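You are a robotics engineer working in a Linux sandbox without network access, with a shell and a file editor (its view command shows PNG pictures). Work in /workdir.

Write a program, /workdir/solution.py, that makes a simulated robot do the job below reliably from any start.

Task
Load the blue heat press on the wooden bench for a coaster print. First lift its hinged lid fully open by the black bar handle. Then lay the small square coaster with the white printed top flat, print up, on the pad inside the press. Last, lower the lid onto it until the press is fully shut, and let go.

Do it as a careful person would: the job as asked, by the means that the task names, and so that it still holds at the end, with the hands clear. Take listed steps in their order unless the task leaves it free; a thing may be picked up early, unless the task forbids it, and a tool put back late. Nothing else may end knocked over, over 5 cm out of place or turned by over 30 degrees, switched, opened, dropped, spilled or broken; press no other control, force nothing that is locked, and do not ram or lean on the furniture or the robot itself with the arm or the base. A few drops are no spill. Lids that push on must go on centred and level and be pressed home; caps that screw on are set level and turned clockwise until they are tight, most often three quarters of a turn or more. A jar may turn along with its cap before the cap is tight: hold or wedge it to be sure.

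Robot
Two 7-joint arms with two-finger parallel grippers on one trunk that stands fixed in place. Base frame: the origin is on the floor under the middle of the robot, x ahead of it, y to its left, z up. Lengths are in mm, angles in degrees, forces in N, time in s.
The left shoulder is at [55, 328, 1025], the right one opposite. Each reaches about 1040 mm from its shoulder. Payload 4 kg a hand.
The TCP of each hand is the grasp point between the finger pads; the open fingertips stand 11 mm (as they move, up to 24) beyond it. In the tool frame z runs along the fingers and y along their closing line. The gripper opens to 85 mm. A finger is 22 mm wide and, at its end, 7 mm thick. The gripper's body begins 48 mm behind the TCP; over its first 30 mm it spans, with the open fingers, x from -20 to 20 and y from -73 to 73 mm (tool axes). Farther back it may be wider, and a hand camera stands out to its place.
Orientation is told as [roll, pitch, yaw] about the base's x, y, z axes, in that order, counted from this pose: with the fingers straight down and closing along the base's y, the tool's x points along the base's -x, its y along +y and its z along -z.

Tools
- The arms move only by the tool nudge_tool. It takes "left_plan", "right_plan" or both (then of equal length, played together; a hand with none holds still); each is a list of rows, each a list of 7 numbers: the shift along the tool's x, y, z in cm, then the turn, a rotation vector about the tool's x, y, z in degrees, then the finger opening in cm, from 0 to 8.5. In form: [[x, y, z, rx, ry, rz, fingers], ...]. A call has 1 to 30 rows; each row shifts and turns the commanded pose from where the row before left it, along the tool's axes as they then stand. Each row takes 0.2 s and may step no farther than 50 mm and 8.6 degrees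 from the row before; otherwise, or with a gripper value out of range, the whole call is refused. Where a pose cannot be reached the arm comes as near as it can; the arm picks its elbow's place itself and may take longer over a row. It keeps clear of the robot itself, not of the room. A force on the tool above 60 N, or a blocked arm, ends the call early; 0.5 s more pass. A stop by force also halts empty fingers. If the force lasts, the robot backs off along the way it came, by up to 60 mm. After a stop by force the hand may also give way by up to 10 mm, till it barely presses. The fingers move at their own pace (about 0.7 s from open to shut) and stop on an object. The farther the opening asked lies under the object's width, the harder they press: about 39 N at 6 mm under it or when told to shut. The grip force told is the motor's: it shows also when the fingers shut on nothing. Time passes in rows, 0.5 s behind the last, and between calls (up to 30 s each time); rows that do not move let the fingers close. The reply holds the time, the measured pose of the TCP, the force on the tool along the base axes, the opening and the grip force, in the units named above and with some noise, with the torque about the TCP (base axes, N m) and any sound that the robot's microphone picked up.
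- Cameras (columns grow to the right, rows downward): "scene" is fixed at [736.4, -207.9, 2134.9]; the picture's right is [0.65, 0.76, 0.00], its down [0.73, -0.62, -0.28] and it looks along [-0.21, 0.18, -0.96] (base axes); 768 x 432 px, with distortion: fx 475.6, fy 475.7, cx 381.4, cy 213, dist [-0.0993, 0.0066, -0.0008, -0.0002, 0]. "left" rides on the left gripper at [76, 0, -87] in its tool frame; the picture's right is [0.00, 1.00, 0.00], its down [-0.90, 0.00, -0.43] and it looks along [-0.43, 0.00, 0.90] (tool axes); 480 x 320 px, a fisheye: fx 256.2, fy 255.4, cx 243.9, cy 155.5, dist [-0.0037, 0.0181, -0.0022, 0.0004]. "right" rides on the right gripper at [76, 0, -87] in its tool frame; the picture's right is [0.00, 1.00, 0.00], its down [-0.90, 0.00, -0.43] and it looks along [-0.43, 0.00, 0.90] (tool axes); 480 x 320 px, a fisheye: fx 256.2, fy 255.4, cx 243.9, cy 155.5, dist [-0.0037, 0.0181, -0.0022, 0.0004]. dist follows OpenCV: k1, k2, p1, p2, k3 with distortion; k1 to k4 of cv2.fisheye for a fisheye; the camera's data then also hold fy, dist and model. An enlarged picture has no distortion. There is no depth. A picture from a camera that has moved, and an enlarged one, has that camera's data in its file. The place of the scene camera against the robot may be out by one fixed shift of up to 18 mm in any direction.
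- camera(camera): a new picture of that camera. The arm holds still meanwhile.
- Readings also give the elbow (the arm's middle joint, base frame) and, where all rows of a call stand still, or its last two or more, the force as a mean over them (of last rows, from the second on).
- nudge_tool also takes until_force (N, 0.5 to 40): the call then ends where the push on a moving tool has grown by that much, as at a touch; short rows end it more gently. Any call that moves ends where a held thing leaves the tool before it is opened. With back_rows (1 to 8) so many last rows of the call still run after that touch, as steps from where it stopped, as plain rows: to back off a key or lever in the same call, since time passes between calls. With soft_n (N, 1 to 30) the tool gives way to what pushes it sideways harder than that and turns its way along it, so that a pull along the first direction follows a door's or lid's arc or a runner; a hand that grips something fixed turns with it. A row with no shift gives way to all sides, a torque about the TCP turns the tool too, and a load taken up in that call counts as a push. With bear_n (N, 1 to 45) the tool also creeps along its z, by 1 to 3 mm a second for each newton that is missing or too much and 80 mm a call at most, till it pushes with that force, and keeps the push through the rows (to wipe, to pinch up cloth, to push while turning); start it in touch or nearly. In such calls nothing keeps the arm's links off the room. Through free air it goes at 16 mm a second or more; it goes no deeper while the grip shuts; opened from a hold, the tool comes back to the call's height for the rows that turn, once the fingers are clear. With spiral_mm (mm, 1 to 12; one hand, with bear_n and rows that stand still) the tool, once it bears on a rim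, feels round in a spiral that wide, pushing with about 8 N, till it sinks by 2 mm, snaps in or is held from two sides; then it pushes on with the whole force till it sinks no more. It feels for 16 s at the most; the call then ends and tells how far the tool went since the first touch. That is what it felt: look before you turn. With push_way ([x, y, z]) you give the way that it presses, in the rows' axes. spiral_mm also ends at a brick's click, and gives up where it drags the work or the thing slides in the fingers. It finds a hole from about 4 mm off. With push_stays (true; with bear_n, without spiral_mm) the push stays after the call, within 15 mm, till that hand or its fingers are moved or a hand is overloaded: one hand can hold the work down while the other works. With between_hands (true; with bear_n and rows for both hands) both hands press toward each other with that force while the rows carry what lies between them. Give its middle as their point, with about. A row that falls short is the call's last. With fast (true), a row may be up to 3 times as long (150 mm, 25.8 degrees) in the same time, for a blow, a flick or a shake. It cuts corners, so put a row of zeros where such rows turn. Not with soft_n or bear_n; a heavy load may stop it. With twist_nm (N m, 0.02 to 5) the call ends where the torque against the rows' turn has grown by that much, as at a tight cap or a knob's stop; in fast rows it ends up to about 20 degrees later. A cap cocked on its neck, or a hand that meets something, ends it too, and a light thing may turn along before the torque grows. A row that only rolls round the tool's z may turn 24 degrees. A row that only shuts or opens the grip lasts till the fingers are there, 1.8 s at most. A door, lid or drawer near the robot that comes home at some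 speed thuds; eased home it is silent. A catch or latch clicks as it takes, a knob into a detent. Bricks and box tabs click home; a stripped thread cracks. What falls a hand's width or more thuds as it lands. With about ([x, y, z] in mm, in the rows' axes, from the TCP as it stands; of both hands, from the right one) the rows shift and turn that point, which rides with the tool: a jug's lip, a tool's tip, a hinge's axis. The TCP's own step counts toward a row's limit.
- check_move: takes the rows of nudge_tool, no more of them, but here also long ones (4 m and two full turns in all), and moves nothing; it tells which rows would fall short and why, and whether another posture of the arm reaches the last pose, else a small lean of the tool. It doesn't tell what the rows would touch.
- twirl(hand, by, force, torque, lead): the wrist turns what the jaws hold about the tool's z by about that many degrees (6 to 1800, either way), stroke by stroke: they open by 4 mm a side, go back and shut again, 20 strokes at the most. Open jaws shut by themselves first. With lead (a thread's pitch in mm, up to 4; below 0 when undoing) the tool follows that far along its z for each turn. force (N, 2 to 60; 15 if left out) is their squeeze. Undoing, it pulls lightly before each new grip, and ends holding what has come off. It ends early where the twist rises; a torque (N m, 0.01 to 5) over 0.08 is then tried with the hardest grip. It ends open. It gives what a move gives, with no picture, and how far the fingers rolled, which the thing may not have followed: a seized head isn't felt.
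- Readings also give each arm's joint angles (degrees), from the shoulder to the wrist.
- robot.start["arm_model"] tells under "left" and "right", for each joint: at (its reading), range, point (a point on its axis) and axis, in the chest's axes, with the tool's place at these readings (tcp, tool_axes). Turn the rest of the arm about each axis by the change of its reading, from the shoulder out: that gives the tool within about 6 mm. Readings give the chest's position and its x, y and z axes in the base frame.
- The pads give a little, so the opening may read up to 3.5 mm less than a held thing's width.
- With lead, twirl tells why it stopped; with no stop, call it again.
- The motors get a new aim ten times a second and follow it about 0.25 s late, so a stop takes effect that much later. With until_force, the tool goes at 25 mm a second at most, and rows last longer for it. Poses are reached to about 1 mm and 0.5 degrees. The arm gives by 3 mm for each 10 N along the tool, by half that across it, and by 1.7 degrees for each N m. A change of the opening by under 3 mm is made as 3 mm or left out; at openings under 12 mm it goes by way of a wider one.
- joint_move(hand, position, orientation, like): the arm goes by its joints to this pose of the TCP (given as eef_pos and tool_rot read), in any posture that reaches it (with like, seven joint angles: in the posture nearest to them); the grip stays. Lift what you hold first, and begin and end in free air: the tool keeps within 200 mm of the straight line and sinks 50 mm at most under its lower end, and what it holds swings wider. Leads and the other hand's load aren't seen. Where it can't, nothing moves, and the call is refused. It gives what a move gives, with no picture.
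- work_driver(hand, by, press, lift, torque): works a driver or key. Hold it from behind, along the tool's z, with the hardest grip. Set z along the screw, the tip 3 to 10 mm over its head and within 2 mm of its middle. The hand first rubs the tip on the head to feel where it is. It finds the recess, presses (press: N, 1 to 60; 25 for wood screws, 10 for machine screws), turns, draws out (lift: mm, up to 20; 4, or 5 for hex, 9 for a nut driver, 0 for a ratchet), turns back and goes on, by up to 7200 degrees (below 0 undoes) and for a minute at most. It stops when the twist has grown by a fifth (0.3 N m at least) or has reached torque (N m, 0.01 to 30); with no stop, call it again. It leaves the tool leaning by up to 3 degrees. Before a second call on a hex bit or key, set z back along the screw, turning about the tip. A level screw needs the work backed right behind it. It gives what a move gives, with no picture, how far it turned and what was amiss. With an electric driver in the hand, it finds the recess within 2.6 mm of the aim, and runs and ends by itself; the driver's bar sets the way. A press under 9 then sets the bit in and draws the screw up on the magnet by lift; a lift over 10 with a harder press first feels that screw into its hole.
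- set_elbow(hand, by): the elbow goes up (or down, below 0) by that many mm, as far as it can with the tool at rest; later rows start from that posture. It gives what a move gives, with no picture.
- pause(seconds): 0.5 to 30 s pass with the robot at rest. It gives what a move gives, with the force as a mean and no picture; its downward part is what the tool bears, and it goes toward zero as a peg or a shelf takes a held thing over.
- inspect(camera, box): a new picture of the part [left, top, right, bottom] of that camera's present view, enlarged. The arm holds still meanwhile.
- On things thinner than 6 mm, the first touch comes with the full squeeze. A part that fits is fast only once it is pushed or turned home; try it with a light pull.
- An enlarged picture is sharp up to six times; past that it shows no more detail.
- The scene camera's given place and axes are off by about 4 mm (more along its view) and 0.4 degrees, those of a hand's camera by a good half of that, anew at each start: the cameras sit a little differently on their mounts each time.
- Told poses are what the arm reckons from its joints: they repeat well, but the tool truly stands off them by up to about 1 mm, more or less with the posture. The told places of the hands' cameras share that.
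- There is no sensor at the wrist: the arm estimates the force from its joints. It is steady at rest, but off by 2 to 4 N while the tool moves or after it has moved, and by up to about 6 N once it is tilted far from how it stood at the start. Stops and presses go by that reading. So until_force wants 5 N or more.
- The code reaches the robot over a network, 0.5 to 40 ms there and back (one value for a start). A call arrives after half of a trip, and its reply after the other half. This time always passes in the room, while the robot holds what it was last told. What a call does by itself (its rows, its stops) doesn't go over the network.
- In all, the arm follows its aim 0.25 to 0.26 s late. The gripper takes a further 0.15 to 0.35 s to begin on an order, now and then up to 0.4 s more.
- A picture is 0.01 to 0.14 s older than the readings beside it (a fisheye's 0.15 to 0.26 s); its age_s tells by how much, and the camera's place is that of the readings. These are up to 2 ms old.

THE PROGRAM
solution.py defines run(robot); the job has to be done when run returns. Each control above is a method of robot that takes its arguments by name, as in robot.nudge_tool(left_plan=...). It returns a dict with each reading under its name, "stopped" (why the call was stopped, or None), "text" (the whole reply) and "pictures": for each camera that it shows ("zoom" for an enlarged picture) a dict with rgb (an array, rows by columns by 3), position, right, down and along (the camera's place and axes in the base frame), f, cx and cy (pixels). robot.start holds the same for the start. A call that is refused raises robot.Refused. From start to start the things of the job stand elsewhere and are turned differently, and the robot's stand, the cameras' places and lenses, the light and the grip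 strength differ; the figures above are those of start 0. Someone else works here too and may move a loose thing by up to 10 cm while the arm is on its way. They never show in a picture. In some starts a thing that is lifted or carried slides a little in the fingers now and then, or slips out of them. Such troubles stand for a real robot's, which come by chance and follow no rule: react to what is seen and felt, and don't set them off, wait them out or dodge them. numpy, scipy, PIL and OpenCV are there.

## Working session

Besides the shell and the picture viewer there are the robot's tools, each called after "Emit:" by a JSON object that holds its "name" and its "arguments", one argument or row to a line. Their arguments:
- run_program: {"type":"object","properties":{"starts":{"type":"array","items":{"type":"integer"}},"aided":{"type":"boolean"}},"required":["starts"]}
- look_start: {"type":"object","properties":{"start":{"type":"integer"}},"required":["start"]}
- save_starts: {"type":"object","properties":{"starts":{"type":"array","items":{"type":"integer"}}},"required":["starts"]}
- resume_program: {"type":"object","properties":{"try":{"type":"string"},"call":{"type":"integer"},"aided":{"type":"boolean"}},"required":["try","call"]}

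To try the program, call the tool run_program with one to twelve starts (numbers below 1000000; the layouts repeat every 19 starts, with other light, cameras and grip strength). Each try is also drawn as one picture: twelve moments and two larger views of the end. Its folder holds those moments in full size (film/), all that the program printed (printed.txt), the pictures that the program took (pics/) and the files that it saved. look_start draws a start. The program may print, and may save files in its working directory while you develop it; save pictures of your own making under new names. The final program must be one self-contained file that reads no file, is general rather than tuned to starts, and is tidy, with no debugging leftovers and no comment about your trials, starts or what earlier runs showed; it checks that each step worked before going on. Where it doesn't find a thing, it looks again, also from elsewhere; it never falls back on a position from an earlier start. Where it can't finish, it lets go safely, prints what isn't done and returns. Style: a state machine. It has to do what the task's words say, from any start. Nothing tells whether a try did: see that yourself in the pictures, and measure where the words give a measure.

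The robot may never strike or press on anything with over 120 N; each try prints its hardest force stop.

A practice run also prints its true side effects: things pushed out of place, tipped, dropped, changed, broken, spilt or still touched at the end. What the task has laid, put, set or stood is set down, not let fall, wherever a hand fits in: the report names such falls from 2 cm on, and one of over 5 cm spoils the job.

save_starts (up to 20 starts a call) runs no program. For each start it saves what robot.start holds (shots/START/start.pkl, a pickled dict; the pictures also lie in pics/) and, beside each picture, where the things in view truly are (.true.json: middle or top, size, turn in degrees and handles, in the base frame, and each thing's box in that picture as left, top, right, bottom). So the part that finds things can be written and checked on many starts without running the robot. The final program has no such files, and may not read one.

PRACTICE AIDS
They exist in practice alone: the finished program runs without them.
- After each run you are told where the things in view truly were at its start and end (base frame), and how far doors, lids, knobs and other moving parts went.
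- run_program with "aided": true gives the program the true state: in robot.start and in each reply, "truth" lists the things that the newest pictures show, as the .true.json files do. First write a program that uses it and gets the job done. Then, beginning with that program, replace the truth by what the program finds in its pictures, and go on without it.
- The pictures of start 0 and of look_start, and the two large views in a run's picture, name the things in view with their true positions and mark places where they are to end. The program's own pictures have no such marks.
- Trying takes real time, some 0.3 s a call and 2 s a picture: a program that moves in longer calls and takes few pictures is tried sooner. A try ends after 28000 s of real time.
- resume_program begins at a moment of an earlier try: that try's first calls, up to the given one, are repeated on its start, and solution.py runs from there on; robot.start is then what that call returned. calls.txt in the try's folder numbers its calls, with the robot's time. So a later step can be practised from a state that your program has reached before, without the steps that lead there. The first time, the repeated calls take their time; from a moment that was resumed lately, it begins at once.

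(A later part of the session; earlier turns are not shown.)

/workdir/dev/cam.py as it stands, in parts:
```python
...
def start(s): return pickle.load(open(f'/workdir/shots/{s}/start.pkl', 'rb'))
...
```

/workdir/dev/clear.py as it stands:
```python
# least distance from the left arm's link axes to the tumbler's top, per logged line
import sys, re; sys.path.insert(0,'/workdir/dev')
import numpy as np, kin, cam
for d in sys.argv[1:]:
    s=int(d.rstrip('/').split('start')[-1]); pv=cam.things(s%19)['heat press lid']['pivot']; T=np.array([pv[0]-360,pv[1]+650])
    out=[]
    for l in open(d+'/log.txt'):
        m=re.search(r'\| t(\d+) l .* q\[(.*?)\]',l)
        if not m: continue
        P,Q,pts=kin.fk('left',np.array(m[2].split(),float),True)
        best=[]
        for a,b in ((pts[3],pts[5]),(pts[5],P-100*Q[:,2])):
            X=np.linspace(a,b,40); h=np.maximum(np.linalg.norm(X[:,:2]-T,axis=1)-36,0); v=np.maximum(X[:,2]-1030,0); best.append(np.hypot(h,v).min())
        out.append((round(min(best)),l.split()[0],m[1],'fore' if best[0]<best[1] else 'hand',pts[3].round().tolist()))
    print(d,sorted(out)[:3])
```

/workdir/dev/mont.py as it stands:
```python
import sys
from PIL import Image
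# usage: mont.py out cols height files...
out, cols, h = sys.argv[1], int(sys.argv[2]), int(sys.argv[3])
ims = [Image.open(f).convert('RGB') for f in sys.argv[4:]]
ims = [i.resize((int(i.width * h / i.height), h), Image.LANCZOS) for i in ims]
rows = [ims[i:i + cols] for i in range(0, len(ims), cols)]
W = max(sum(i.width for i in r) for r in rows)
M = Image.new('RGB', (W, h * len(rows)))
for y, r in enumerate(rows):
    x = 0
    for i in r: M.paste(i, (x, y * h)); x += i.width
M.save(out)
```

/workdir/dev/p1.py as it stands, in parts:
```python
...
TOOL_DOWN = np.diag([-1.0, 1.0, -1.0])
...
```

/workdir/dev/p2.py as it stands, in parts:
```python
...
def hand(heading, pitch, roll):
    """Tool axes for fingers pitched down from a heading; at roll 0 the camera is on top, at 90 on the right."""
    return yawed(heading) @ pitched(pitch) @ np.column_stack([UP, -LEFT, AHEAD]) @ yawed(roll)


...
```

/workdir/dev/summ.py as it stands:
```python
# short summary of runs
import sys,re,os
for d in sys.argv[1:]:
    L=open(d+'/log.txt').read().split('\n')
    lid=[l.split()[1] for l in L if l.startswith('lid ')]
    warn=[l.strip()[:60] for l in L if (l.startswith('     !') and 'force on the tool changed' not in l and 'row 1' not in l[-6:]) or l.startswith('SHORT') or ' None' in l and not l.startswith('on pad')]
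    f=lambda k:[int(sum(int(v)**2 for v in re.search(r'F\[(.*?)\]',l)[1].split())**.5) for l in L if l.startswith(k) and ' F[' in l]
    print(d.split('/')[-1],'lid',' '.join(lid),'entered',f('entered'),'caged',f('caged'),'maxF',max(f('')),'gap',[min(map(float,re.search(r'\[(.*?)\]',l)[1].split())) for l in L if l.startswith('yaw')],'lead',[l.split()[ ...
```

```bash
cd /workdir; python3 dev/summ.py runs/018_*; python3 dev/clear.py runs/018_* | cut -c1-90; echo; sed -n '/^pinch/,$p' runs/018_start2/log.txt | cut -c1-200; echo; sed -n '/^released/,$p' runs/018_start12/log.txt | cut -c1-250; tail -3 runs/018_start12/calls.txt; echo;  sed -n '/^centre/,$p' runs/018_start6/log.txt | grep -v 'force on the tool ch' | cut -c1-150
```

```text
018_start11 lid 0.19 60.0 60.95 0.38 entered [1, 3] caged [4, 6] maxF 7 gap [20.0] lead ['29.4'] legs 2 []
018_start12 lid -0.01 60.17 entered [2] caged [3] maxF 7 gap [40.0] lead ['29.3'] legs 2 []
018_start13 lid 0.09 60.27 60.54 0.28 entered [3, 4] caged [4, 6] maxF 7 gap [103.9] lead ['29.7'] legs 2 []
018_start14 lid 0.26 60.28 60.54 0.28 entered [4, 4] caged [2, 3] maxF 10 gap [39.0] lead ['33.2'] legs 2 []
018_start2 lid 0.17 60.04 entered [2] caged [3] maxF 8 gap [42.0, -6.0] lead [] legs 2 ['coaster None | t75 l p[652 285 928] F[-4 -1 7] w0.0 q[-9 43 ', '! t126 heard: thud / stopped in row 11 (left hand): the held', 'edge [407.2 180.9 898.1 0.0] coaster None | t142 l p[446 180', 'edge [405.2 450.9 898.1 -0.0] coaster None | t145 l p[445 45', 'edge [407.2 30.9 898.1 0.1] coaster None | t150 l p[446 32 1']
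018_start3 lid -0.12 60.15 60.4 0.02 entered [3, 5] caged [5, 11] maxF 11 gap [46.9] lead ['32.4'] legs 2 []
018_start5 lid -0.4 60.01 60.33 -0.38 entered [1, 1] caged [2, 8] maxF 8 gap [94.0] lead ['29.8'] legs 2 ['SHORT [4.5 4.7 0.5] [-0.0 -0.7 -0.6] | t126 r p[543 -72 1087', 'SHORT2 [4.6 4.7 0.5] [-0.0 -0.8 -0.6] | t127 r p[543 -72 108']
018_start6 lid -0.07 60.09 60.4 59.99 60.38 -0.25 entered [4, 9, 5] caged [6, 32, 8] maxF 32 gap [43.9] lead ['29.2'] legs 1 ['SHORT [2.5 3.3 5.2] [-0.3 -0.5 -0.4] | t128 r p[693 -76 1042', 'SHORT2 [2.3 2.8 5.6] [-0.4 -0.6 -0.4] | t129 r p[693 -77 104', 'SHORT [-14.9 10.0 7.6] [-2.3 -0.4 1.3] | t160 r p[800 -230 1', 'SHORT2 [-14.9 10.0 7.6] [-2.3 -0.4 1.3] | t161 r p[800 -230 ', 'SHORT [12.3 -10.6 -7.8] [1.8 0.6 -0.9] | t163 r p[808 -241 1', 'SHORT2 [16.7 -10.7 -8.6] [2.5 0.6 -1.3] | t164 r p[813 -241 ']
runs/018_start11 [(77, 'released', '119', 'fore', [451.0, 404.0, 1163.0]), (77, 'withdraw'
runs/018_start12 [(93, 'released', '119', 'fore', [436.0, 368.0, 1210.0]), (93, 'withdraw'
runs/018_start13 [(98, 'released', '113', 'fore', [413.0, 430.0, 1230.0]), (98, 'withdraw'
runs/018_start14 [(85, 'released', '119', 'fore', [434.0, 415.0, 1197.0]), (85, 'withdraw'
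runs/018_start2 [(85, 'leg', '126', 'hand', [295.0, 545.0, 1299.0]), (85, 'withdraw', '126
runs/018_start3 [(77, 'released', '116', 'fore', [439.0, 369.0, 1204.0]), (77, 'withdraw',
runs/018_start5 [(100, 'released', '109', 'fore', [422.0, 373.0, 1236.0]), (100, 'withdraw
runs/018_start6 [(77, 'released', '108', 'fore', [456.0, 370.0, 1163.0]), (77, 'withdraw',

pinch | t103 l p[418 251 1094] F[-1 -3 2] w0.0 q[-28 12 -50 88 10 84 -23] 
swung | t112 l p[352 346 1231] F[0 -4 4] w29.9 q[-100 20 -49 116 -61 102 -141] 
seen [416.2 251.3 903.1 22.6] | t113 l p[353 346 1040] F[1 -3 3] w29.9 q[-89 49 -39 127 -48 76 -117] 
standoff | t115 l p[352 346 900] F[2 -3 4] w29.9 q[-84 70 -30 123 -41 64 -104] 
in | t119 l p[380 288 901] F[0 -2 3] w29.9 q[-79 74 -35 128 -50 53 -98] 
carry | t120 l p[380 288 902] F[0 -2 7] w5.3 q[-79 74 -35 128 -50 53 -98] 
leg | t121 l p[380 288 921] F[0 -4 2] w4.8 q[-80 71 -37 130 -51 54 -100] 
leg | t123 l p[380 288 1113] F[3 -4 0] w4.8 q[-90 38 -53 130 -60 73 -124] 
     ! t126 heard: thud / stopped in row 11 (left hand): the held thing left the tool; the commanded pose is now the measured one
leg | t126 l p[540 78 1114] F[0 -3 2] w0.0 q[-41 50 -55 106 -72 53 -132] stopped in row 11 (left hand): the held thing left the tool; the comma
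withdraw | t126 l p[540 78 1114] F[0 -3 2] w0.0 q[-41 50 -55 106 -72 53 -132] stopped in row 11 (left hand): the held thing left the tool; the comma
back | t130 l p[373 336 1229] F[0 -2 3] w0.0 q[-88 34 -58 104 -53 98 -151] 
check_pad | t139 l p[374 336 1280] F[-1 -3 4] w0.0 q[-9 -14 -4 80 -3 89 4] 
pad [700.3 -249.2 898.1 -0.0] | t140 r p[431 -227 1249] F[-2 0 2] w85.1 q[-15 -14 -29 90 2 68 -16] 
on pad None | t140 r p[431 -227 1249] F[-2 0 2] w85.1 q[-15 -14 -29 90 2 68 -16] 
survey | t140 r p[431 -227 1249] F[-2 0 2] w85.1 q[-15 -14 -29 90 2 68 -16] 
edge [407.2 180.9 898.1 0.0] coaster None | t142 l p[446 180 1188] F[2 -3 3] w85.1 q[-1 -2 -30 87 11 73 -30] 
edge [405.2 450.9 898.1 -0.0] coaster None | t145 l p[445 450 1188] F[0 -3 2] w85.1 q[-18 -4 6 90 -10 72 26] 
edge [407.2 30.9 898.1 0.1] coaster None | t150 l p[446 32 1188] F[0 -3 2] w85.1 q[22 14 -38 72 30 83 -58] 

released | t119 l p[670 46 994] F[-2 1 -1] w22.1 q[-5 64 -6 69 -85 88 -137] 
withdraw | t119 l p[670 46 994] F[-2 1 -1] w22.1 q[-5 64 -6 69 -85 88 -137] 
back | t123 l p[373 335 1230] F[0 2 0] w22.1 q[-72 31 -39 98 -55 111 -147] 
58 120.6 s nudge_tool
59 123.3 s nudge_tool
60 124.3 s nudge_tool

centre | t123 r p[481 -179 1252] F[3 -1 -2] w85.2 q[-42 -6 -63 81 7 68 -23] 
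SHORT [2.5 3.3 5.2] [-0.3 -0.5 -0.4] | t128 r p[693 -76 1042] F[2 0 -2] w0.0 q[4 39 -48 74 60 58 -63] 
SHORT2 [2.3 2.8 5.6] [-0.4 -0.6 -0.4] | t129 r p[693 -77 1043] F[2 0 -2] w0.0 q[4 39 -48 75 60 58 -63] 
check_pad | t132 r p[630 -76 1143] F[3 1 -4] w0.0 q[2 29 -54 72 52 68 -58] 
pad [748.1 -204.3 900.0 -0.1] | t134 r p[481 -181 1249] F[2 1 -4] w85.2 q[-36 -4 -60 81 11 69 -26] 
on pad [701.3 -67.7 997.0 39.8] | t134 r p[481 -181 1249] F[2 1 -4] w85.2 q[-36 -4 -60 81 11 69 -26] 
centre | t134 r p[481 -181 1249] F[2 1 -4] w85.2 q[-36 -4 -60 81 11 69 -26] 
touch 995.5 | t141 r p[688 -83 1022] F[1 0 2] w0.0 q[4 38 -45 78 60 55 -65] 
coaster [702.6 -66.0 997.0 39.5] | t141 r p[688 -83 1022] F[1 0 2] w0.0 q[4 38 -45 78 60 55 -65] 
coaster [702.0 -196.0 997.0 42.7] | t145 r p[685 -218 1021] F[2 3 3] w0.0 q[-16 33 -48 89 55 44 -53] 
coaster [700.9 -205.8 997.0 41.1] | t146 r p[683 -228 1021] F[3 1 4] w0.0 q[-18 32 -49 90 55 43 -52] 
check_pad | t149 r p[620 -230 1121] F[2 1 -4] w0.0 q[-28 21 -60 88 42 54 -43] 
pad [745.5 -199.6 900.0 0.0] | t150 r p[482 -182 1252] F[2 0 -2] w85.2 q[-46 -5 -68 80 8 70 -23] 
on pad [695.1 -205.7 997.0 40.8] | t150 r p[482 -182 1252] F[2 0 -2] w85.2 q[-46 -5 -68 80 8 70 -23] 
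shut_lid | t150 r p[482 -182 1252] F[2 0 -2] w85.2 q[-46 -5 -68 80 8 70 -23] 
lid 60.4 | t154 r p[749 -240 1418] F[0 -1 -4] w82.2 q[0 30 -42 26 44 74 23] 
entered | t158 r p[806 -236 1372] F[-9 1 -2] w84.3 q[0 36 -41 25 43 69 23] 
SHORT [-14.9 10.0 7.6] [-2.3 -0.4 1.3] | t160 r p[800 -230 1371] F[-32 6 -3] w67.9 q[0 36 -45 25 46 70 24] 
SHORT2 [-14.9 10.0 7.6] [-2.3 -0.4 1.3] | t161 r p[800 -230 1371] F[-32 6 -3] w67.9 q[0 36 -45 25 46 70 24] 
caged | t161 r p[800 -230 1371] F[-32 6 -3] w67.9 q[0 36 -45 25 46 70 24] 
SHORT [12.3 -10.6 -7.8] [1.8 0.6 -0.9] | t163 r p[808 -241 1368] F[-9 -3 -5] w84.0 q[-1 36 -44 26 47 69 23] 
SHORT2 [16.7 -10.7 -8.6] [2.5 0.6 -1.3] | t164 r p[813 -241 1367] F[0 0 -3] w82.2 q[0 37 -43 26 48 68 22] 
opened | t164 r p[813 -241 1367] F[0 0 -3] w82.2 q[0 37 -43 26 48 68 22] 
lid 59.99 | t166 r p[735 -234 1429] F[0 -1 -5] w82.5 q[1 30 -45 21 44 79 26] 
shut_lid | t166 r p[735 -234 1429] F[0 -1 -5] w82.5 q[1 30 -45 21 44 79 26] 
lid 60.38 | t172 r p[748 -240 1419] F[2 0 -5] w82.5 q[-1 29 -43 27 43 74 22] 
entered | t176 r p[810 -240 1368] F[1 2 -5] w82.5 q[0 36 -41 26 44 68 23] 
caged | t177 r p[812 -238 1361] F[-6 1 -6] w63.9 q[-1 36 -41 27 44 67 23] 
near | t184 r p[601 -241 1140] F[2 -1 -1] w63.2 q[-19 3 -37 114 66 17 -34] 
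opened | t189 r p[591 -241 1119] F[3 -1 -4] w82.5 q[-16 3 -35 118 83 16 -51] 
lid -0.25 | t191 r p[528 -242 1169] F[2 0 -5] w82.5 q[-8 -10 -23 119 36 18 -6] 
```

View /workdir/runs/018_start2/film.png

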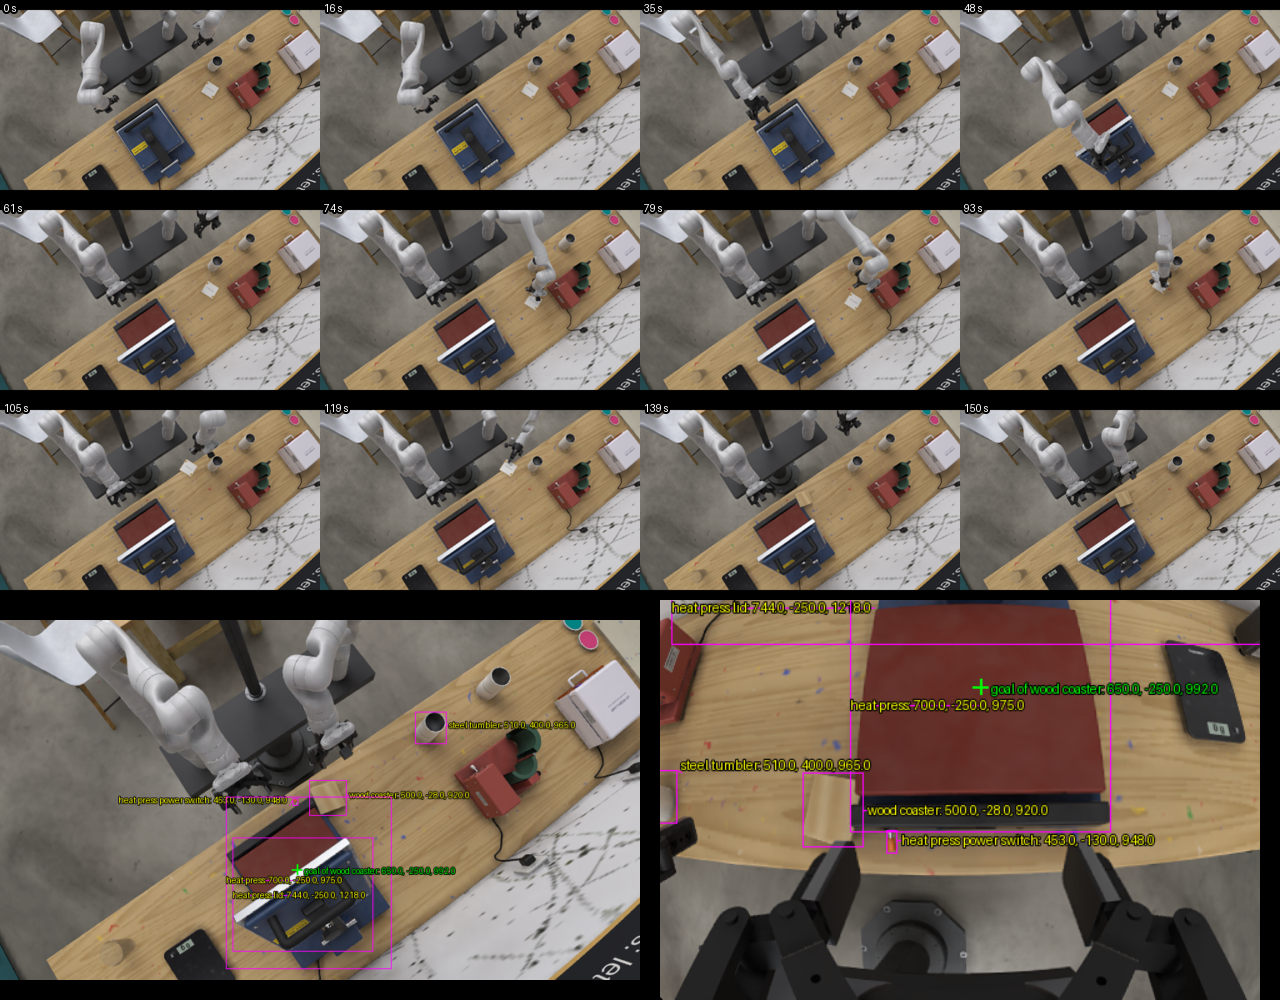

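```bash
cd /workdir; cat > dev/e12.py <<'E'

def run(robot):
    print(robot.start['left_joint angles'], robot.start['right_joint angles'], robot.start['right_elbow'])
    for pos, pitch, like in (((373, 336, 1280), 65, [0, 10, 0, 85, 0, 70, -15]), ((373.4, 335.6, 1279.6), 65, [0, 10, 0, 85, 0, 70, -15]), ((373, 336, 1280), 65, None), ((400, 336, 1300), 65, [0, 10, 0, 85, 0, 70, -15])):
        a = Rotation.from_matrix(hand(0, pitch, 0) @ TOOL_DOWN.T).as_euler("xyz", degrees=True)
        try:
            r = robot.joint_move(hand='left', position=list(pos), orientation=a.tolist(), **({'like': like} if like else {})); print('ok', pos, r['left_joint angles'], r['t']); break
        except robot.Refused as e: print('refused', pos, e)
E
cat dev/p1.py dev/p2.py dev/e12.py > solution.py; cd runs/018_start2/pics; python3 ../../../dev/mont.py /tmp/m.png 2 420 $(ls *_right.png | tail -1) $(ls *_left.png | tail -3); tail -3 ../../018_start12/calls.txt; tail -1 ../../018_start12/log.txt
```

```text
58 120.6 s nudge_tool
59 123.3 s nudge_tool
60 124.3 s nudge_tool
back | t123 l p[373 335 1230] F[0 2 0] w22.1 q[-72 31 -39 98 -55 111 -147] 
```

Emit:
{"name": "resume_program", "arguments": {
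  "try": "runs/018_start12",
  "call": 60
}}

```text
start 12: the program ran to its end; ended at 133 s after 1 calls; force stops 0; side effects: none; picture: runs/019_start12/film.png
truly, at the start (base frame, mm): heat press lid middle [662.0, -200.0, 1024.0], turned to -0.0 degrees (shut 0.0, open 60.0); wood coaster middle [614.0, 243.0, 902.0], turned -109.0 degrees; steel tumbler middle [510.0, 450.0, 965.0], turned 0.0 degrees; heat press power switch middle [453.0, -80.0, 948.0], turned to -20.0 degrees (shut -20.0, open 20.0); heat press middle [700.0, -200.0, 975.0], turned -90.0 degrees; tumbler press power switch middle [713.0, 495.0, 959.0], turned to -20.0 degrees (shut -20.0, open 20.0)
truly, at the end (base frame, mm): heat press lid middle [744.0, -200.0, 1218.0], turned to 60.0 degrees (shut 0.0, open 60.0); wood coaster middle [654.0, -59.0, 994.0], turned -133.0 degrees; heat press pad top [650.0, -200.0, 992.0], turned -90.0 degrees; heat press power switch middle [453.0, -80.0, 948.0], turned to -20.0 degrees (shut -20.0, open 20.0); steel tumbler middle [510.0, 450.0, 965.0], turned 0.0 degrees; heat press middle [700.0, -200.0, 975.0], turned -90.0 degrees
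truly, parts that move: heat press lid turns from 0 (shut) to 60 (open) degrees: -0 at the start, -0 to 60 on the way, 60 at the end; heat press power switch turns from -20 (shut) to 20 (open) degrees: -20 at the start, -20 to -20 on the way, -20 at the end; tumbler press power switch turns from -20 (shut) to 20 (open) degrees: -20 at the start, -20 to -20 on the way, -20 at the end; resin cabinet top drawer slides from 0 (shut) to 380 (open) mm: 0 at the start, 0 to 0 on the way, 0 at the end
[-76.0, 29.2, -46.4, 92.2, -57.9, 112.4, -156.2] [-30.0, -13.9, -47.5, 85.9, 1.1, 69.9, -19.8] [-35.0, -283.0, 1431.9]
ok (373, 336, 1280) [-9.7, -14.5, -4.4, 80.4, -3.4, 89.0, 4.5] 133.1
```

View /tmp/m.png

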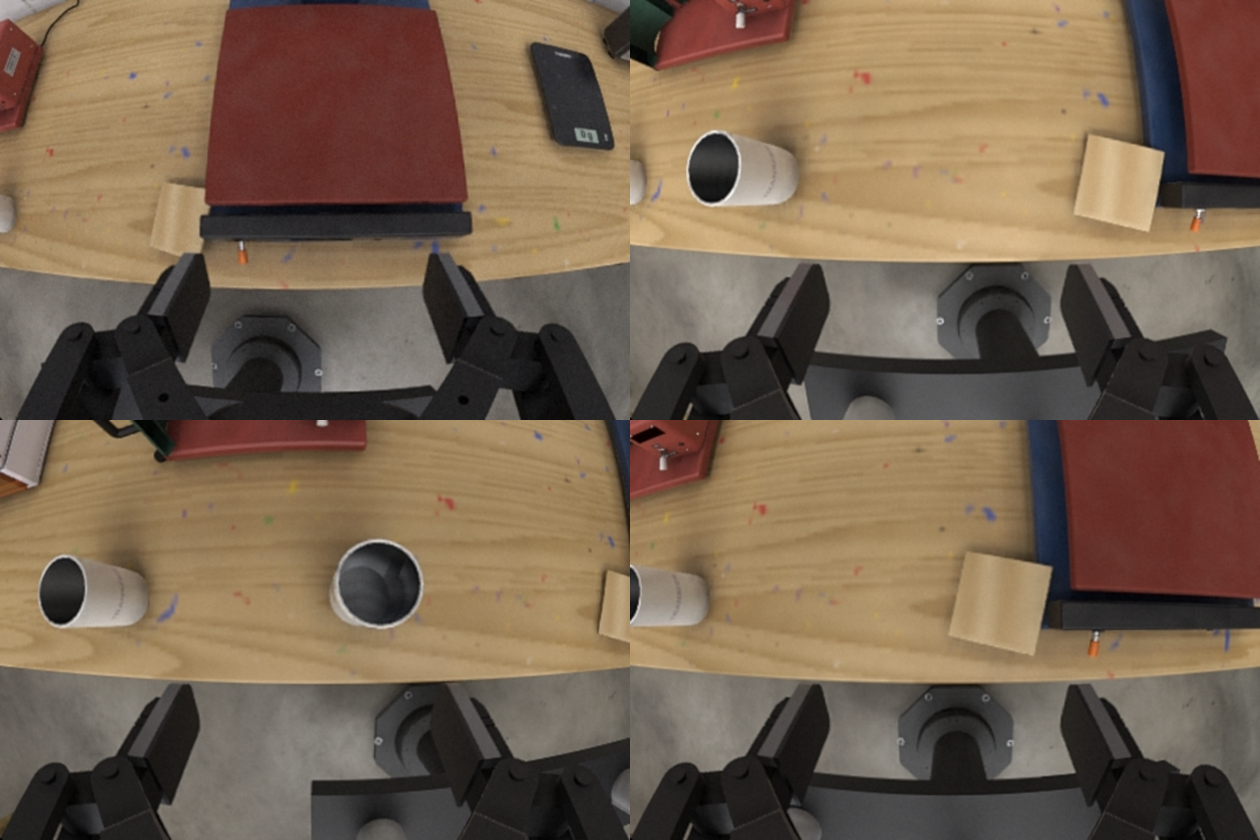

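```bash
cd /workdir; ls; ls dev; cat dev/build.sh; cat dev/log.py; cat dev/p1.py
```

```text
dev
pics
runs
shots
solution.py
start0
base.py
build.sh
cam.py
clear.py
e1.py
e10.py
e11.py
e12.py
e2.py
e3.py
e4.py
e5.py
e6.py
e7.py
e8.py
e9.py
ed.py
kin.py
log.py
mont.py
off.py
p1.py
p2.py
p3.py
summ.py
#!/bin/bash
# dev build (with logging) or "final"
cd /workdir
if [ "$1" = final ]; then cat dev/p1.py dev/p2.py dev/p3.py | grep -v '^ *LOG(' > solution.py
else cat dev/p1.py dev/p2.py dev/p3.py dev/log.py > solution.py; fi
python3 -c "import ast;ast.parse(open('/workdir/solution.py').read())" && wc -l solution.py


def LOG(job, *a, room=None):
    import sys
    def f(x):
        if isinstance(x, np.ndarray): return '[' + ' '.join('%.1f' % v for v in x.ravel()) + ']'
        return getattr(x, '__name__', str(x))
    arm = job.__dict__.get('_arm')
    arm = Arm.LAST
    s = ' '.join(f(x) for x in a)
    if arm is not None:
        r = arm.RAW
        s += ' | t%.0f %s p%s F%s w%.1f q%s %s' % (r['t'], arm.side[0], [round(v) for v in arm.position], [round(v) for v in arm.force], arm.width, [round(v) for v in r[arm.side + '_joint angles']], (arm.stopped or '')[:70])
    open('log.txt', 'a').write(s.replace(', ', ' ') + '\n')
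    if room is not None:
        job._n = job.__dict__.get('_n', 0) + 1
        cv2.imwrite('room%d.png' % job._n, np.clip(room.distance[::-1, ::-1] * 2, 0, 255).astype(np.uint8))
    if callable(a[0]): TRACE.append(a[0].__name__)


TRACE = []
Arm.LAST = None
_read = Arm.read
def _read2(self, reply):
    _read(self, reply); self.RAW = reply; Arm.LAST = self
    extra = [l for l in reply['text'].split('\n') if 'heard' in l or 'reach' in l or 'stopped' in l or 'short' in l]
    if extra: open('log.txt', 'a').write('     ! t%.0f %s\n' % (reply['t'], ' / '.join(extra)[:220]))
Arm.read = _read2
_run = run
def run(robot):
    _run(robot); print(' '.join(TRACE))
"""Loads a heat press: opens its lid, lays the coaster on its pad and shuts the lid.

The right hand works the lid and watches the pad. The left hand slides the coaster until it
overhangs the bench, pinches it by its faces, lays it on the pad and slides it to the middle.
Lengths are in mm, angles in degrees. A pose is (x, y, z, yaw) in the base frame.
"""
import cv2
import numpy as np
from scipy.optimize import minimize
from scipy.spatial.transform import Rotation

AHEAD, LEFT, UP = np.eye(3)
TOOL_DOWN = np.diag([-1.0, 1.0, -1.0])
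OPEN, SHUT = 85.0, 0.0

# The press in its own frame: on the bench under its middle, x toward its hinge.
HINGE = np.array([170.0, 0.0, 150.0])
BAR = np.array([-150.0, 0.0, 213.0])
BAR_RADIUS = 12.0
POST_X, POST_Y = -156.0, 85.0
LID_TOP, LID_RIM, LID_FRONT, LID_HALF = 140.0, 127.0, -179.0, 152.0
LABEL = (-39.0, 0.5, -138.5, -40.0)
PAD = (-195.0, 103.0, -157.0, 157.0)
PAD_TOP = 92.0
LID_OPEN = 60.0

# The coaster in its own frame: in the middle of its top.
THICKNESS = 5.0
PRINT_HALF = 46.5
TAPES = np.array([[-40.0, 31.0, 0.0], [40.0, -31.0, 0.0]])

# Tints: weights on the logarithms of red, green and blue, so a colour cast drops out of a contrast.
BLUE = np.array([-1.0, 0.0, 1.0])
YELLOW = np.array([0.0, 1.0, -1.0])
RED = np.array([1.0, -1.0, 0.0])
PALE = np.array([0.0, 0.0, 1.0])
WARM, BLACK = -BLUE, -PALE
WOOD = np.array([1.5, 0.0, -0.7])
LIGHT = np.array([1.0, 0.0, 0.0])


# ---------------------------------------------------------------- geometry

def unit(v):
    return v / np.linalg.norm(v, axis=-1, keepdims=True)


def yawed(angle):
    c, s = np.cos(np.radians(angle)), np.sin(np.radians(angle))
    return np.array([[c, -s, 0.0], [s, c, 0.0], [0.0, 0.0, 1.0]])


def pitched(angle):
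    c, s = np.cos(np.radians(angle)), np.sin(np.radians(angle))
    return np.array([[c, 0.0, s], [0.0, 1.0, 0.0], [-s, 0.0, c]])


def to_base(pose, points):
    return np.asarray(points, float) @ yawed(pose[3]).T + pose[:3]


def moved(pose, by):
    """The pose shifted along its own axes."""
    return np.append(to_base(pose, by), pose[3])


def to_local(pose, points):
    return (np.asarray(points, float) - pose[:3]) @ yawed(pose[3])


def on_lid(points, angle):
    """Where points of the shut lid are, in the press's frame, with the lid raised by angle."""
    return (np.asarray(points, float) - HINGE) @ pitched(angle).T + HINGE


def grid(xs, ys):
    x, y = np.meshgrid(xs, ys, indexing="ij")
    return np.stack([x, y, np.zeros(x.shape)], -1)


# ---------------------------------------------------------------- pictures

class View:
    """A picture and its camera, read at points of the room."""

    def __init__(self, picture, opening=None, mount_error=(0, 0, 0)):
        self.lens = picture
        self.axes = np.array([picture["right"], picture["down"], picture["along"]], float)
        self.eye = picture["position"] + mount_error @ self.axes
        self.log = np.log(cv2.GaussianBlur(np.asarray(picture["rgb"], np.float32), (0, 0), 0.7) + 8)
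        if opening is not None:
            self.blank_fingers(opening)

    def blank_fingers(self, opening):
        """Blanks what a hand's own fingers and knuckles cover in its camera's picture."""
        rows, columns = np.indices(self.log.shape[:2])
        aside = np.abs(columns - self.lens["cx"]) / self.lens["f"]
        below = (rows - self.lens["cy"]) / self.lens["f"]
        inner, outer = (opening / 2 - 4) / 125, (opening / 2 + 16) / 115
        self.log[(aside > inner) & ((below > 0.26) | ((below > 0.08) & (aside < outer)))] = np.nan

    def pixels(self, points):
        x, y, z = np.moveaxis((points - self.eye) @ self.axes.T, -1, 0)
        k = self.lens.get("dist", np.zeros(5))
        if self.lens.get("model") == "fisheye":
            r = np.hypot(x, y) + 1e-9
            t = np.arctan2(r, z)
            scale = t * (1 + k[0] * t**2 + k[1] * t**4 + k[2] * t**6 + k[3] * t**8) / r
            u, v, seen = x * scale, y * scale, t < 1.25
        else:
            x, y = x / np.maximum(z, 1.0), y / np.maximum(z, 1.0)
            r2 = x * x + y * y
            scale = 1 + k[0] * r2 + k[1] * r2**2 + k[4] * r2**3
            u = x * scale + 2 * k[2] * x * y + k[3] * (r2 + 2 * x * x)
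            v = y * scale + k[2] * (r2 + 2 * y * y) + 2 * k[3] * x * y
            seen = r2 < 2
        u = self.lens["cx"] + self.lens["f"] * u
        v = self.lens["cy"] + self.lens.get("fy", self.lens["f"]) * v
        return np.where(seen[..., None], np.stack([u, v], -1), -99)

    def colours(self, points):
        """Logarithmic colours at a two-dimensional array of points; NaN where nothing is seen."""
        return cv2.remap(self.log, self.pixels(points).astype(np.float32), None, cv2.INTER_LINEAR,
                         borderMode=cv2.BORDER_CONSTANT, borderValue=(np.nan,) * 3)

    def ray(self, pixel):
        """The direction in which a pixel looks."""
        way = self.axes[2]
        for _ in range(30):
            miss = (pixel - self.pixels(self.eye + 100 * way)) / self.lens["f"]
            way = unit(way + 0.4 * miss @ self.axes[:2])
        return way

    def contrast(self, outline, reach):
        """How much stronger its tint is inside than outside, at each point of an outline."""
        points, outward, tints = outline
        step = np.reshape(reach, (-1, 1, 1)) * outward
        inside, outside = np.split(self.colours(np.concatenate([points - step, points + step])), 2)
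        return ((inside - outside) * tints).sum(-1)


# An outline is an array (3, n, 3) of points on a thing's borders, outward normals and tints.

def border(a, b, outward, tint, count=12):
    points = np.linspace(a, b, 2 * count + 1)[1::2]
    return np.stack(np.broadcast_arrays(points, outward, tint))


def rectangle(x0, x1, y0, y1, z, tint, count=12):
    return np.hstack([border((x0, y0, z), (x0, y1, z), -AHEAD, tint, count),
                      border((x1, y0, z), (x1, y1, z), AHEAD, tint, count),
                      border((x0, y0, z), (x1, y0, z), -LEFT, tint, count),
                      border((x0, y1, z), (x1, y1, z), LEFT, tint, count)])


def rod(a, b, eye, count):
    """The two sides of a black rod of the handle, as seen from eye."""
    across = unit(np.cross(b - a, a - eye))
    return np.hstack([border(a + BAR_RADIUS * way, b + BAR_RADIUS * way, way, BLACK, count)
                      for way in (across, -across)])


def placed(outline, pose):
    return np.stack([to_base(pose, outline[0]), outline[1] @ yawed(pose[3]).T, outline[2]])


LID_OUTLINE = np.hstack([
    rectangle(*LABEL, LID_TOP, YELLOW, 6),
    border((LID_FRONT, -130, LID_RIM), (LID_FRONT, 130, LID_RIM), -AHEAD, BLUE),
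    border((-160, -LID_HALF, LID_RIM), (80, -LID_HALF, LID_RIM), -LEFT, BLUE),
    border((-160, LID_HALF, LID_RIM), (80, LID_HALF, LID_RIM), LEFT, BLUE)])
PAD_OUTLINE = rectangle(*PAD, PAD_TOP, RED)
PRINT_OUTLINE = rectangle(-PRINT_HALF, PRINT_HALF, -PRINT_HALF, PRINT_HALF, 0, PALE)
PRINT_ON_RIM = rectangle(-PRINT_HALF, PRINT_HALF, -PRINT_HALF, PRINT_HALF, 0, BLUE)


def fingertip_outline(opening):
    """The dark pads of the open fingers and the grey strips on their sides, in the tool frame."""
    parts = []
    for side in (1, -1):
        pad, inner, outer = side * (opening / 2 + np.array([0.0, 1.3, 7.3]))
        parts += [border((-11, pad, -24), (-11, pad, 4), -AHEAD, -LIGHT, 8),
                  border((-7, pad, 11), (7, pad, 11), UP, -LIGHT, 6),
                  border((9, pad, 9.5), (9, outer, 9.5), UP, -LIGHT, 4),
                  border((11, inner, -25), (11, inner, 5), -side * LEFT, LIGHT, 8),
                  border((11, outer, -25), (11, outer, -10), side * LEFT, LIGHT, 4),
                  border((11, inner, -26.5), (11, outer, -26.5), -UP, LIGHT, 4)]
    return np.hstack(parts)


def handle_outline(view, press, angle):
    eye = to_local(press, view.eye)
    parts = [rod(*on_lid([BAR - 70 * LEFT, BAR + 70 * LEFT], angle), eye, 12)]
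    for y in (-POST_Y, POST_Y):
        post = [(POST_X, y, LID_TOP + 8), (POST_X, y, BAR[2] - 25)]
        parts.append(rod(*on_lid(post, angle), eye, 3))
    return placed(np.hstack(parts), press)


def press_outline(view, press):
    return np.hstack([placed(LID_OUTLINE, press), handle_outline(view, press, 0)])


def match(view, outline, reach):
    return np.tanh(np.nan_to_num(view.contrast(outline, reach)) / 0.6).mean()


def support(view, outline):
    """The share of an outline's part in view that the picture bears out; 0 if too little is in view."""
    contrast = view.contrast(outline, 2.5 * pixel_size(view, outline))
    seen = ~np.isnan(contrast)
    return (contrast[seen] > 0.2).mean() if seen.mean() > 0.33 else 0.0


def pixel_size(view, outline):
    return np.linalg.norm(outline[0].mean(0) - view.eye) / view.lens["f"]


def fit(view, outline_at, guess, steps, close=False):
    """Refines guess until outline_at(guess) lies on the picture's borders. A step of 0 holds a value."""
    best = np.array(guess, float)
    moves = np.diag(np.array(steps, float))[np.flatnonzero(steps)]
    pixel = pixel_size(view, outline_at(best))
    stages = [(1.0, (3, 6, 10, 16)), (0.4, (pixel, 2 * pixel, 4 * pixel)), (0.15, (pixel, 1.8 * pixel))]
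    for size, reach in stages[1:] if close else stages:
        simplex = size * np.vstack([np.zeros(len(moves)), np.eye(len(moves))])
        found = minimize(lambda x: -match(view, outline_at(best + x @ moves), reach), simplex[0],
                         method="Nelder-Mead", options={"initial_simplex": simplex, "xatol": 0.02, "fatol": 1e-3})
        best = best + found.x @ moves
    return best


def find_mount_error(view, position, axes, opening):
    """How far a hand's camera sits from its told place, in its own axes, by the hand's fingertips."""
    points, outward, tints = fingertip_outline(opening)

    def outline_at(shift):
        return np.stack([(points + shift) @ axes.T + position, outward @ axes.T, tints])
    guesses = [(x, y, z) for x in range(-8, 9, 2) for y in range(-8, 9) for z in (-5, 0, 5)]
    guess = max(guesses, key=lambda shift: match(view, outline_at(shift), (1, 2, 3)))
    shift = fit(view, outline_at, guess, (3, 3, 4), close=True)
    return -view.axes @ axes @ shift if support(view, outline_at(shift)) > 0.45 else np.zeros(3)


def find_press(view):
    """The pose of the shut press, searched along the ray through its yellow label; or None."""
    yellow = (view.log @ YELLOW > 1.0) & (view.log @ RED < 0.4)
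    _, _, stats, middles = cv2.connectedComponentsWithStats(yellow.astype(np.uint8))
    areas = stats[1:, cv2.CC_STAT_AREA]
    label = np.array([np.mean(LABEL[:2]), np.mean(LABEL[2:]), LID_TOP])
    for blob in np.argsort(-areas)[:3]:
        ray = view.ray(middles[blob + 1])
        guesses = [np.append(view.eye + distance * ray - yawed(yaw) @ label, yaw)
                   for distance in np.geomspace(200, 2000, 70) for yaw in range(-36, 37, 6)]
        guess = max(guesses, key=lambda pose: match(view, press_outline(view, pose), (6, 12, 18)))
        press = refit_press(view, guess)
        if press is not None:
            return press
    return None


def refit_press(view, guess):
    press = fit(view, lambda pose: press_outline(view, pose), guess, (8, 8, 12, 2))
    return press if support(view, press_outline(view, press)) > 0.7 else None


def refit_pad(view, guess):
    """The pose of the open press by its red pad; or None."""
    press = fit(view, lambda pose: placed(PAD_OUTLINE, pose), guess, (6, 6, 0, 1))
    return press if support(view, placed(PAD_OUTLINE, press)) > 0.55 else None


def find_lid_angle(view, press):
    """How far the lid is raised, by its handle; or None."""
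    def outline_at(angle):
        return handle_outline(view, press, angle[0])
    guess = max(np.arange(-1.0, LID_OPEN + 3), key=lambda angle: match(view, outline_at([angle]), (4, 8)))
    angle = fit(view, outline_at, [guess], [1.0])
    return angle[0] if support(view, outline_at(angle)) > 0.65 else None


def find_bench_edge(view, near, spread):
    """The pose of the bench's front edge, x toward the bench, within spread of the pose near; or None."""
    def pose_at(values):
        return moved(near, values[0] * AHEAD) + (0, 0, 0, values[1])

    def outline_at(values, tint=WOOD):
        return placed(border(-250 * LEFT, 250 * LEFT, -AHEAD, tint, 60), pose_at(values))
    guesses = [(shift, turn) for shift in np.arange(-spread, spread + 1, 3.0) for turn in range(-4, 5)]
    guess = max(guesses, key=lambda values: match(view, outline_at(values, WARM), (4, 8, 12)))
    values = fit(view, outline_at, guess, (3, 1), close=True)
    return pose_at(values) if support(view, outline_at(values)) > 0.5 else None


def find_coaster(view, near, spread):
    """The pose of the coaster's printed top, level with the pose near and within spread of it; or None."""
    for guess in [near, *white_squares(view, near[:3], spread)]:
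        coaster = fit(view, lambda pose: placed(PRINT_OUTLINE, pose), guess, (4, 4, 0, 4))
        nearby = [moved(coaster, by) for by in grid(*[np.arange(-4, 5, 2)] * 2).reshape(-1, 3)]
        coaster = max(nearby, key=lambda pose: match(view, placed(PRINT_ON_RIM, pose), (1, 2, 3)))
        coaster = fit(view, lambda pose: placed(PRINT_ON_RIM, pose), coaster, (3, 3, 0, 3), close=True)
        if support(view, placed(PRINT_OUTLINE, coaster)) > 0.6 and shows_print(view, coaster):
            return coaster
    return None


def white_squares(view, middle, spread):
    """Rough poses of the patches that look most like the print, the best first."""
    cell, half = 3.0, 23
    span = np.arange(-int(spread / cell) - half, int(spread / cell) + half + 1) * cell
    points = grid(span, span) + middle
    pale = view.colours(points) @ PALE
    if np.isnan(pale).all():
        return
    ground, white = np.nanpercentile(pale, (30, 99))
    pale = np.maximum(np.nan_to_num(pale, nan=(ground + white) / 2), ground).astype(np.float32)
    patch = grid(*[np.arange(-half, half + 1) * cell] * 2)
    yaws = np.arange(0, 90, 7.5)
    squares = [(np.abs(patch @ yawed(yaw)).max(-1) < PRINT_HALF).astype(np.float32) for yaw in yaws]
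    scores = np.array([cv2.matchTemplate(pale, square, cv2.TM_CCOEFF_NORMED) for square in squares])
    for _ in range(5):
        k, i, j = np.unravel_index(scores.argmax(), scores.shape)
        if scores[k, i, j] < 0.3:
            return
        scores[:, max(i - 12, 0):i + 13, max(j - 12, 0):j + 13] = 0
        yield np.append(points[i + half, j + half], yaws[k])


def shows_print(view, coaster):
    """Whether the square is evenly white, with an orange tape where the print has one in view."""
    sheet = view.colours(to_base(coaster, grid(*[np.linspace(-32, 32, 9)] * 2))).reshape(-1, 3)
    sheet = sheet[~np.isnan(sheet).any(1)]
    if len(sheet) < 15:
        return False
    white = np.percentile(sheet, 70, axis=0)
    plain = (np.abs((sheet - white) @ WARM) < 0.2) & ((sheet - white) @ PALE > -0.6)
    tapes = view.colours(to_base(coaster, [TAPES, TAPES @ yawed(90)])) - white
    orange = (tapes @ WARM > 0.5) & (tapes[..., 0] > -0.6)
    return plain.mean() > 0.7 and (orange.any() or np.isnan(tapes).all((1, 2)).any())
```

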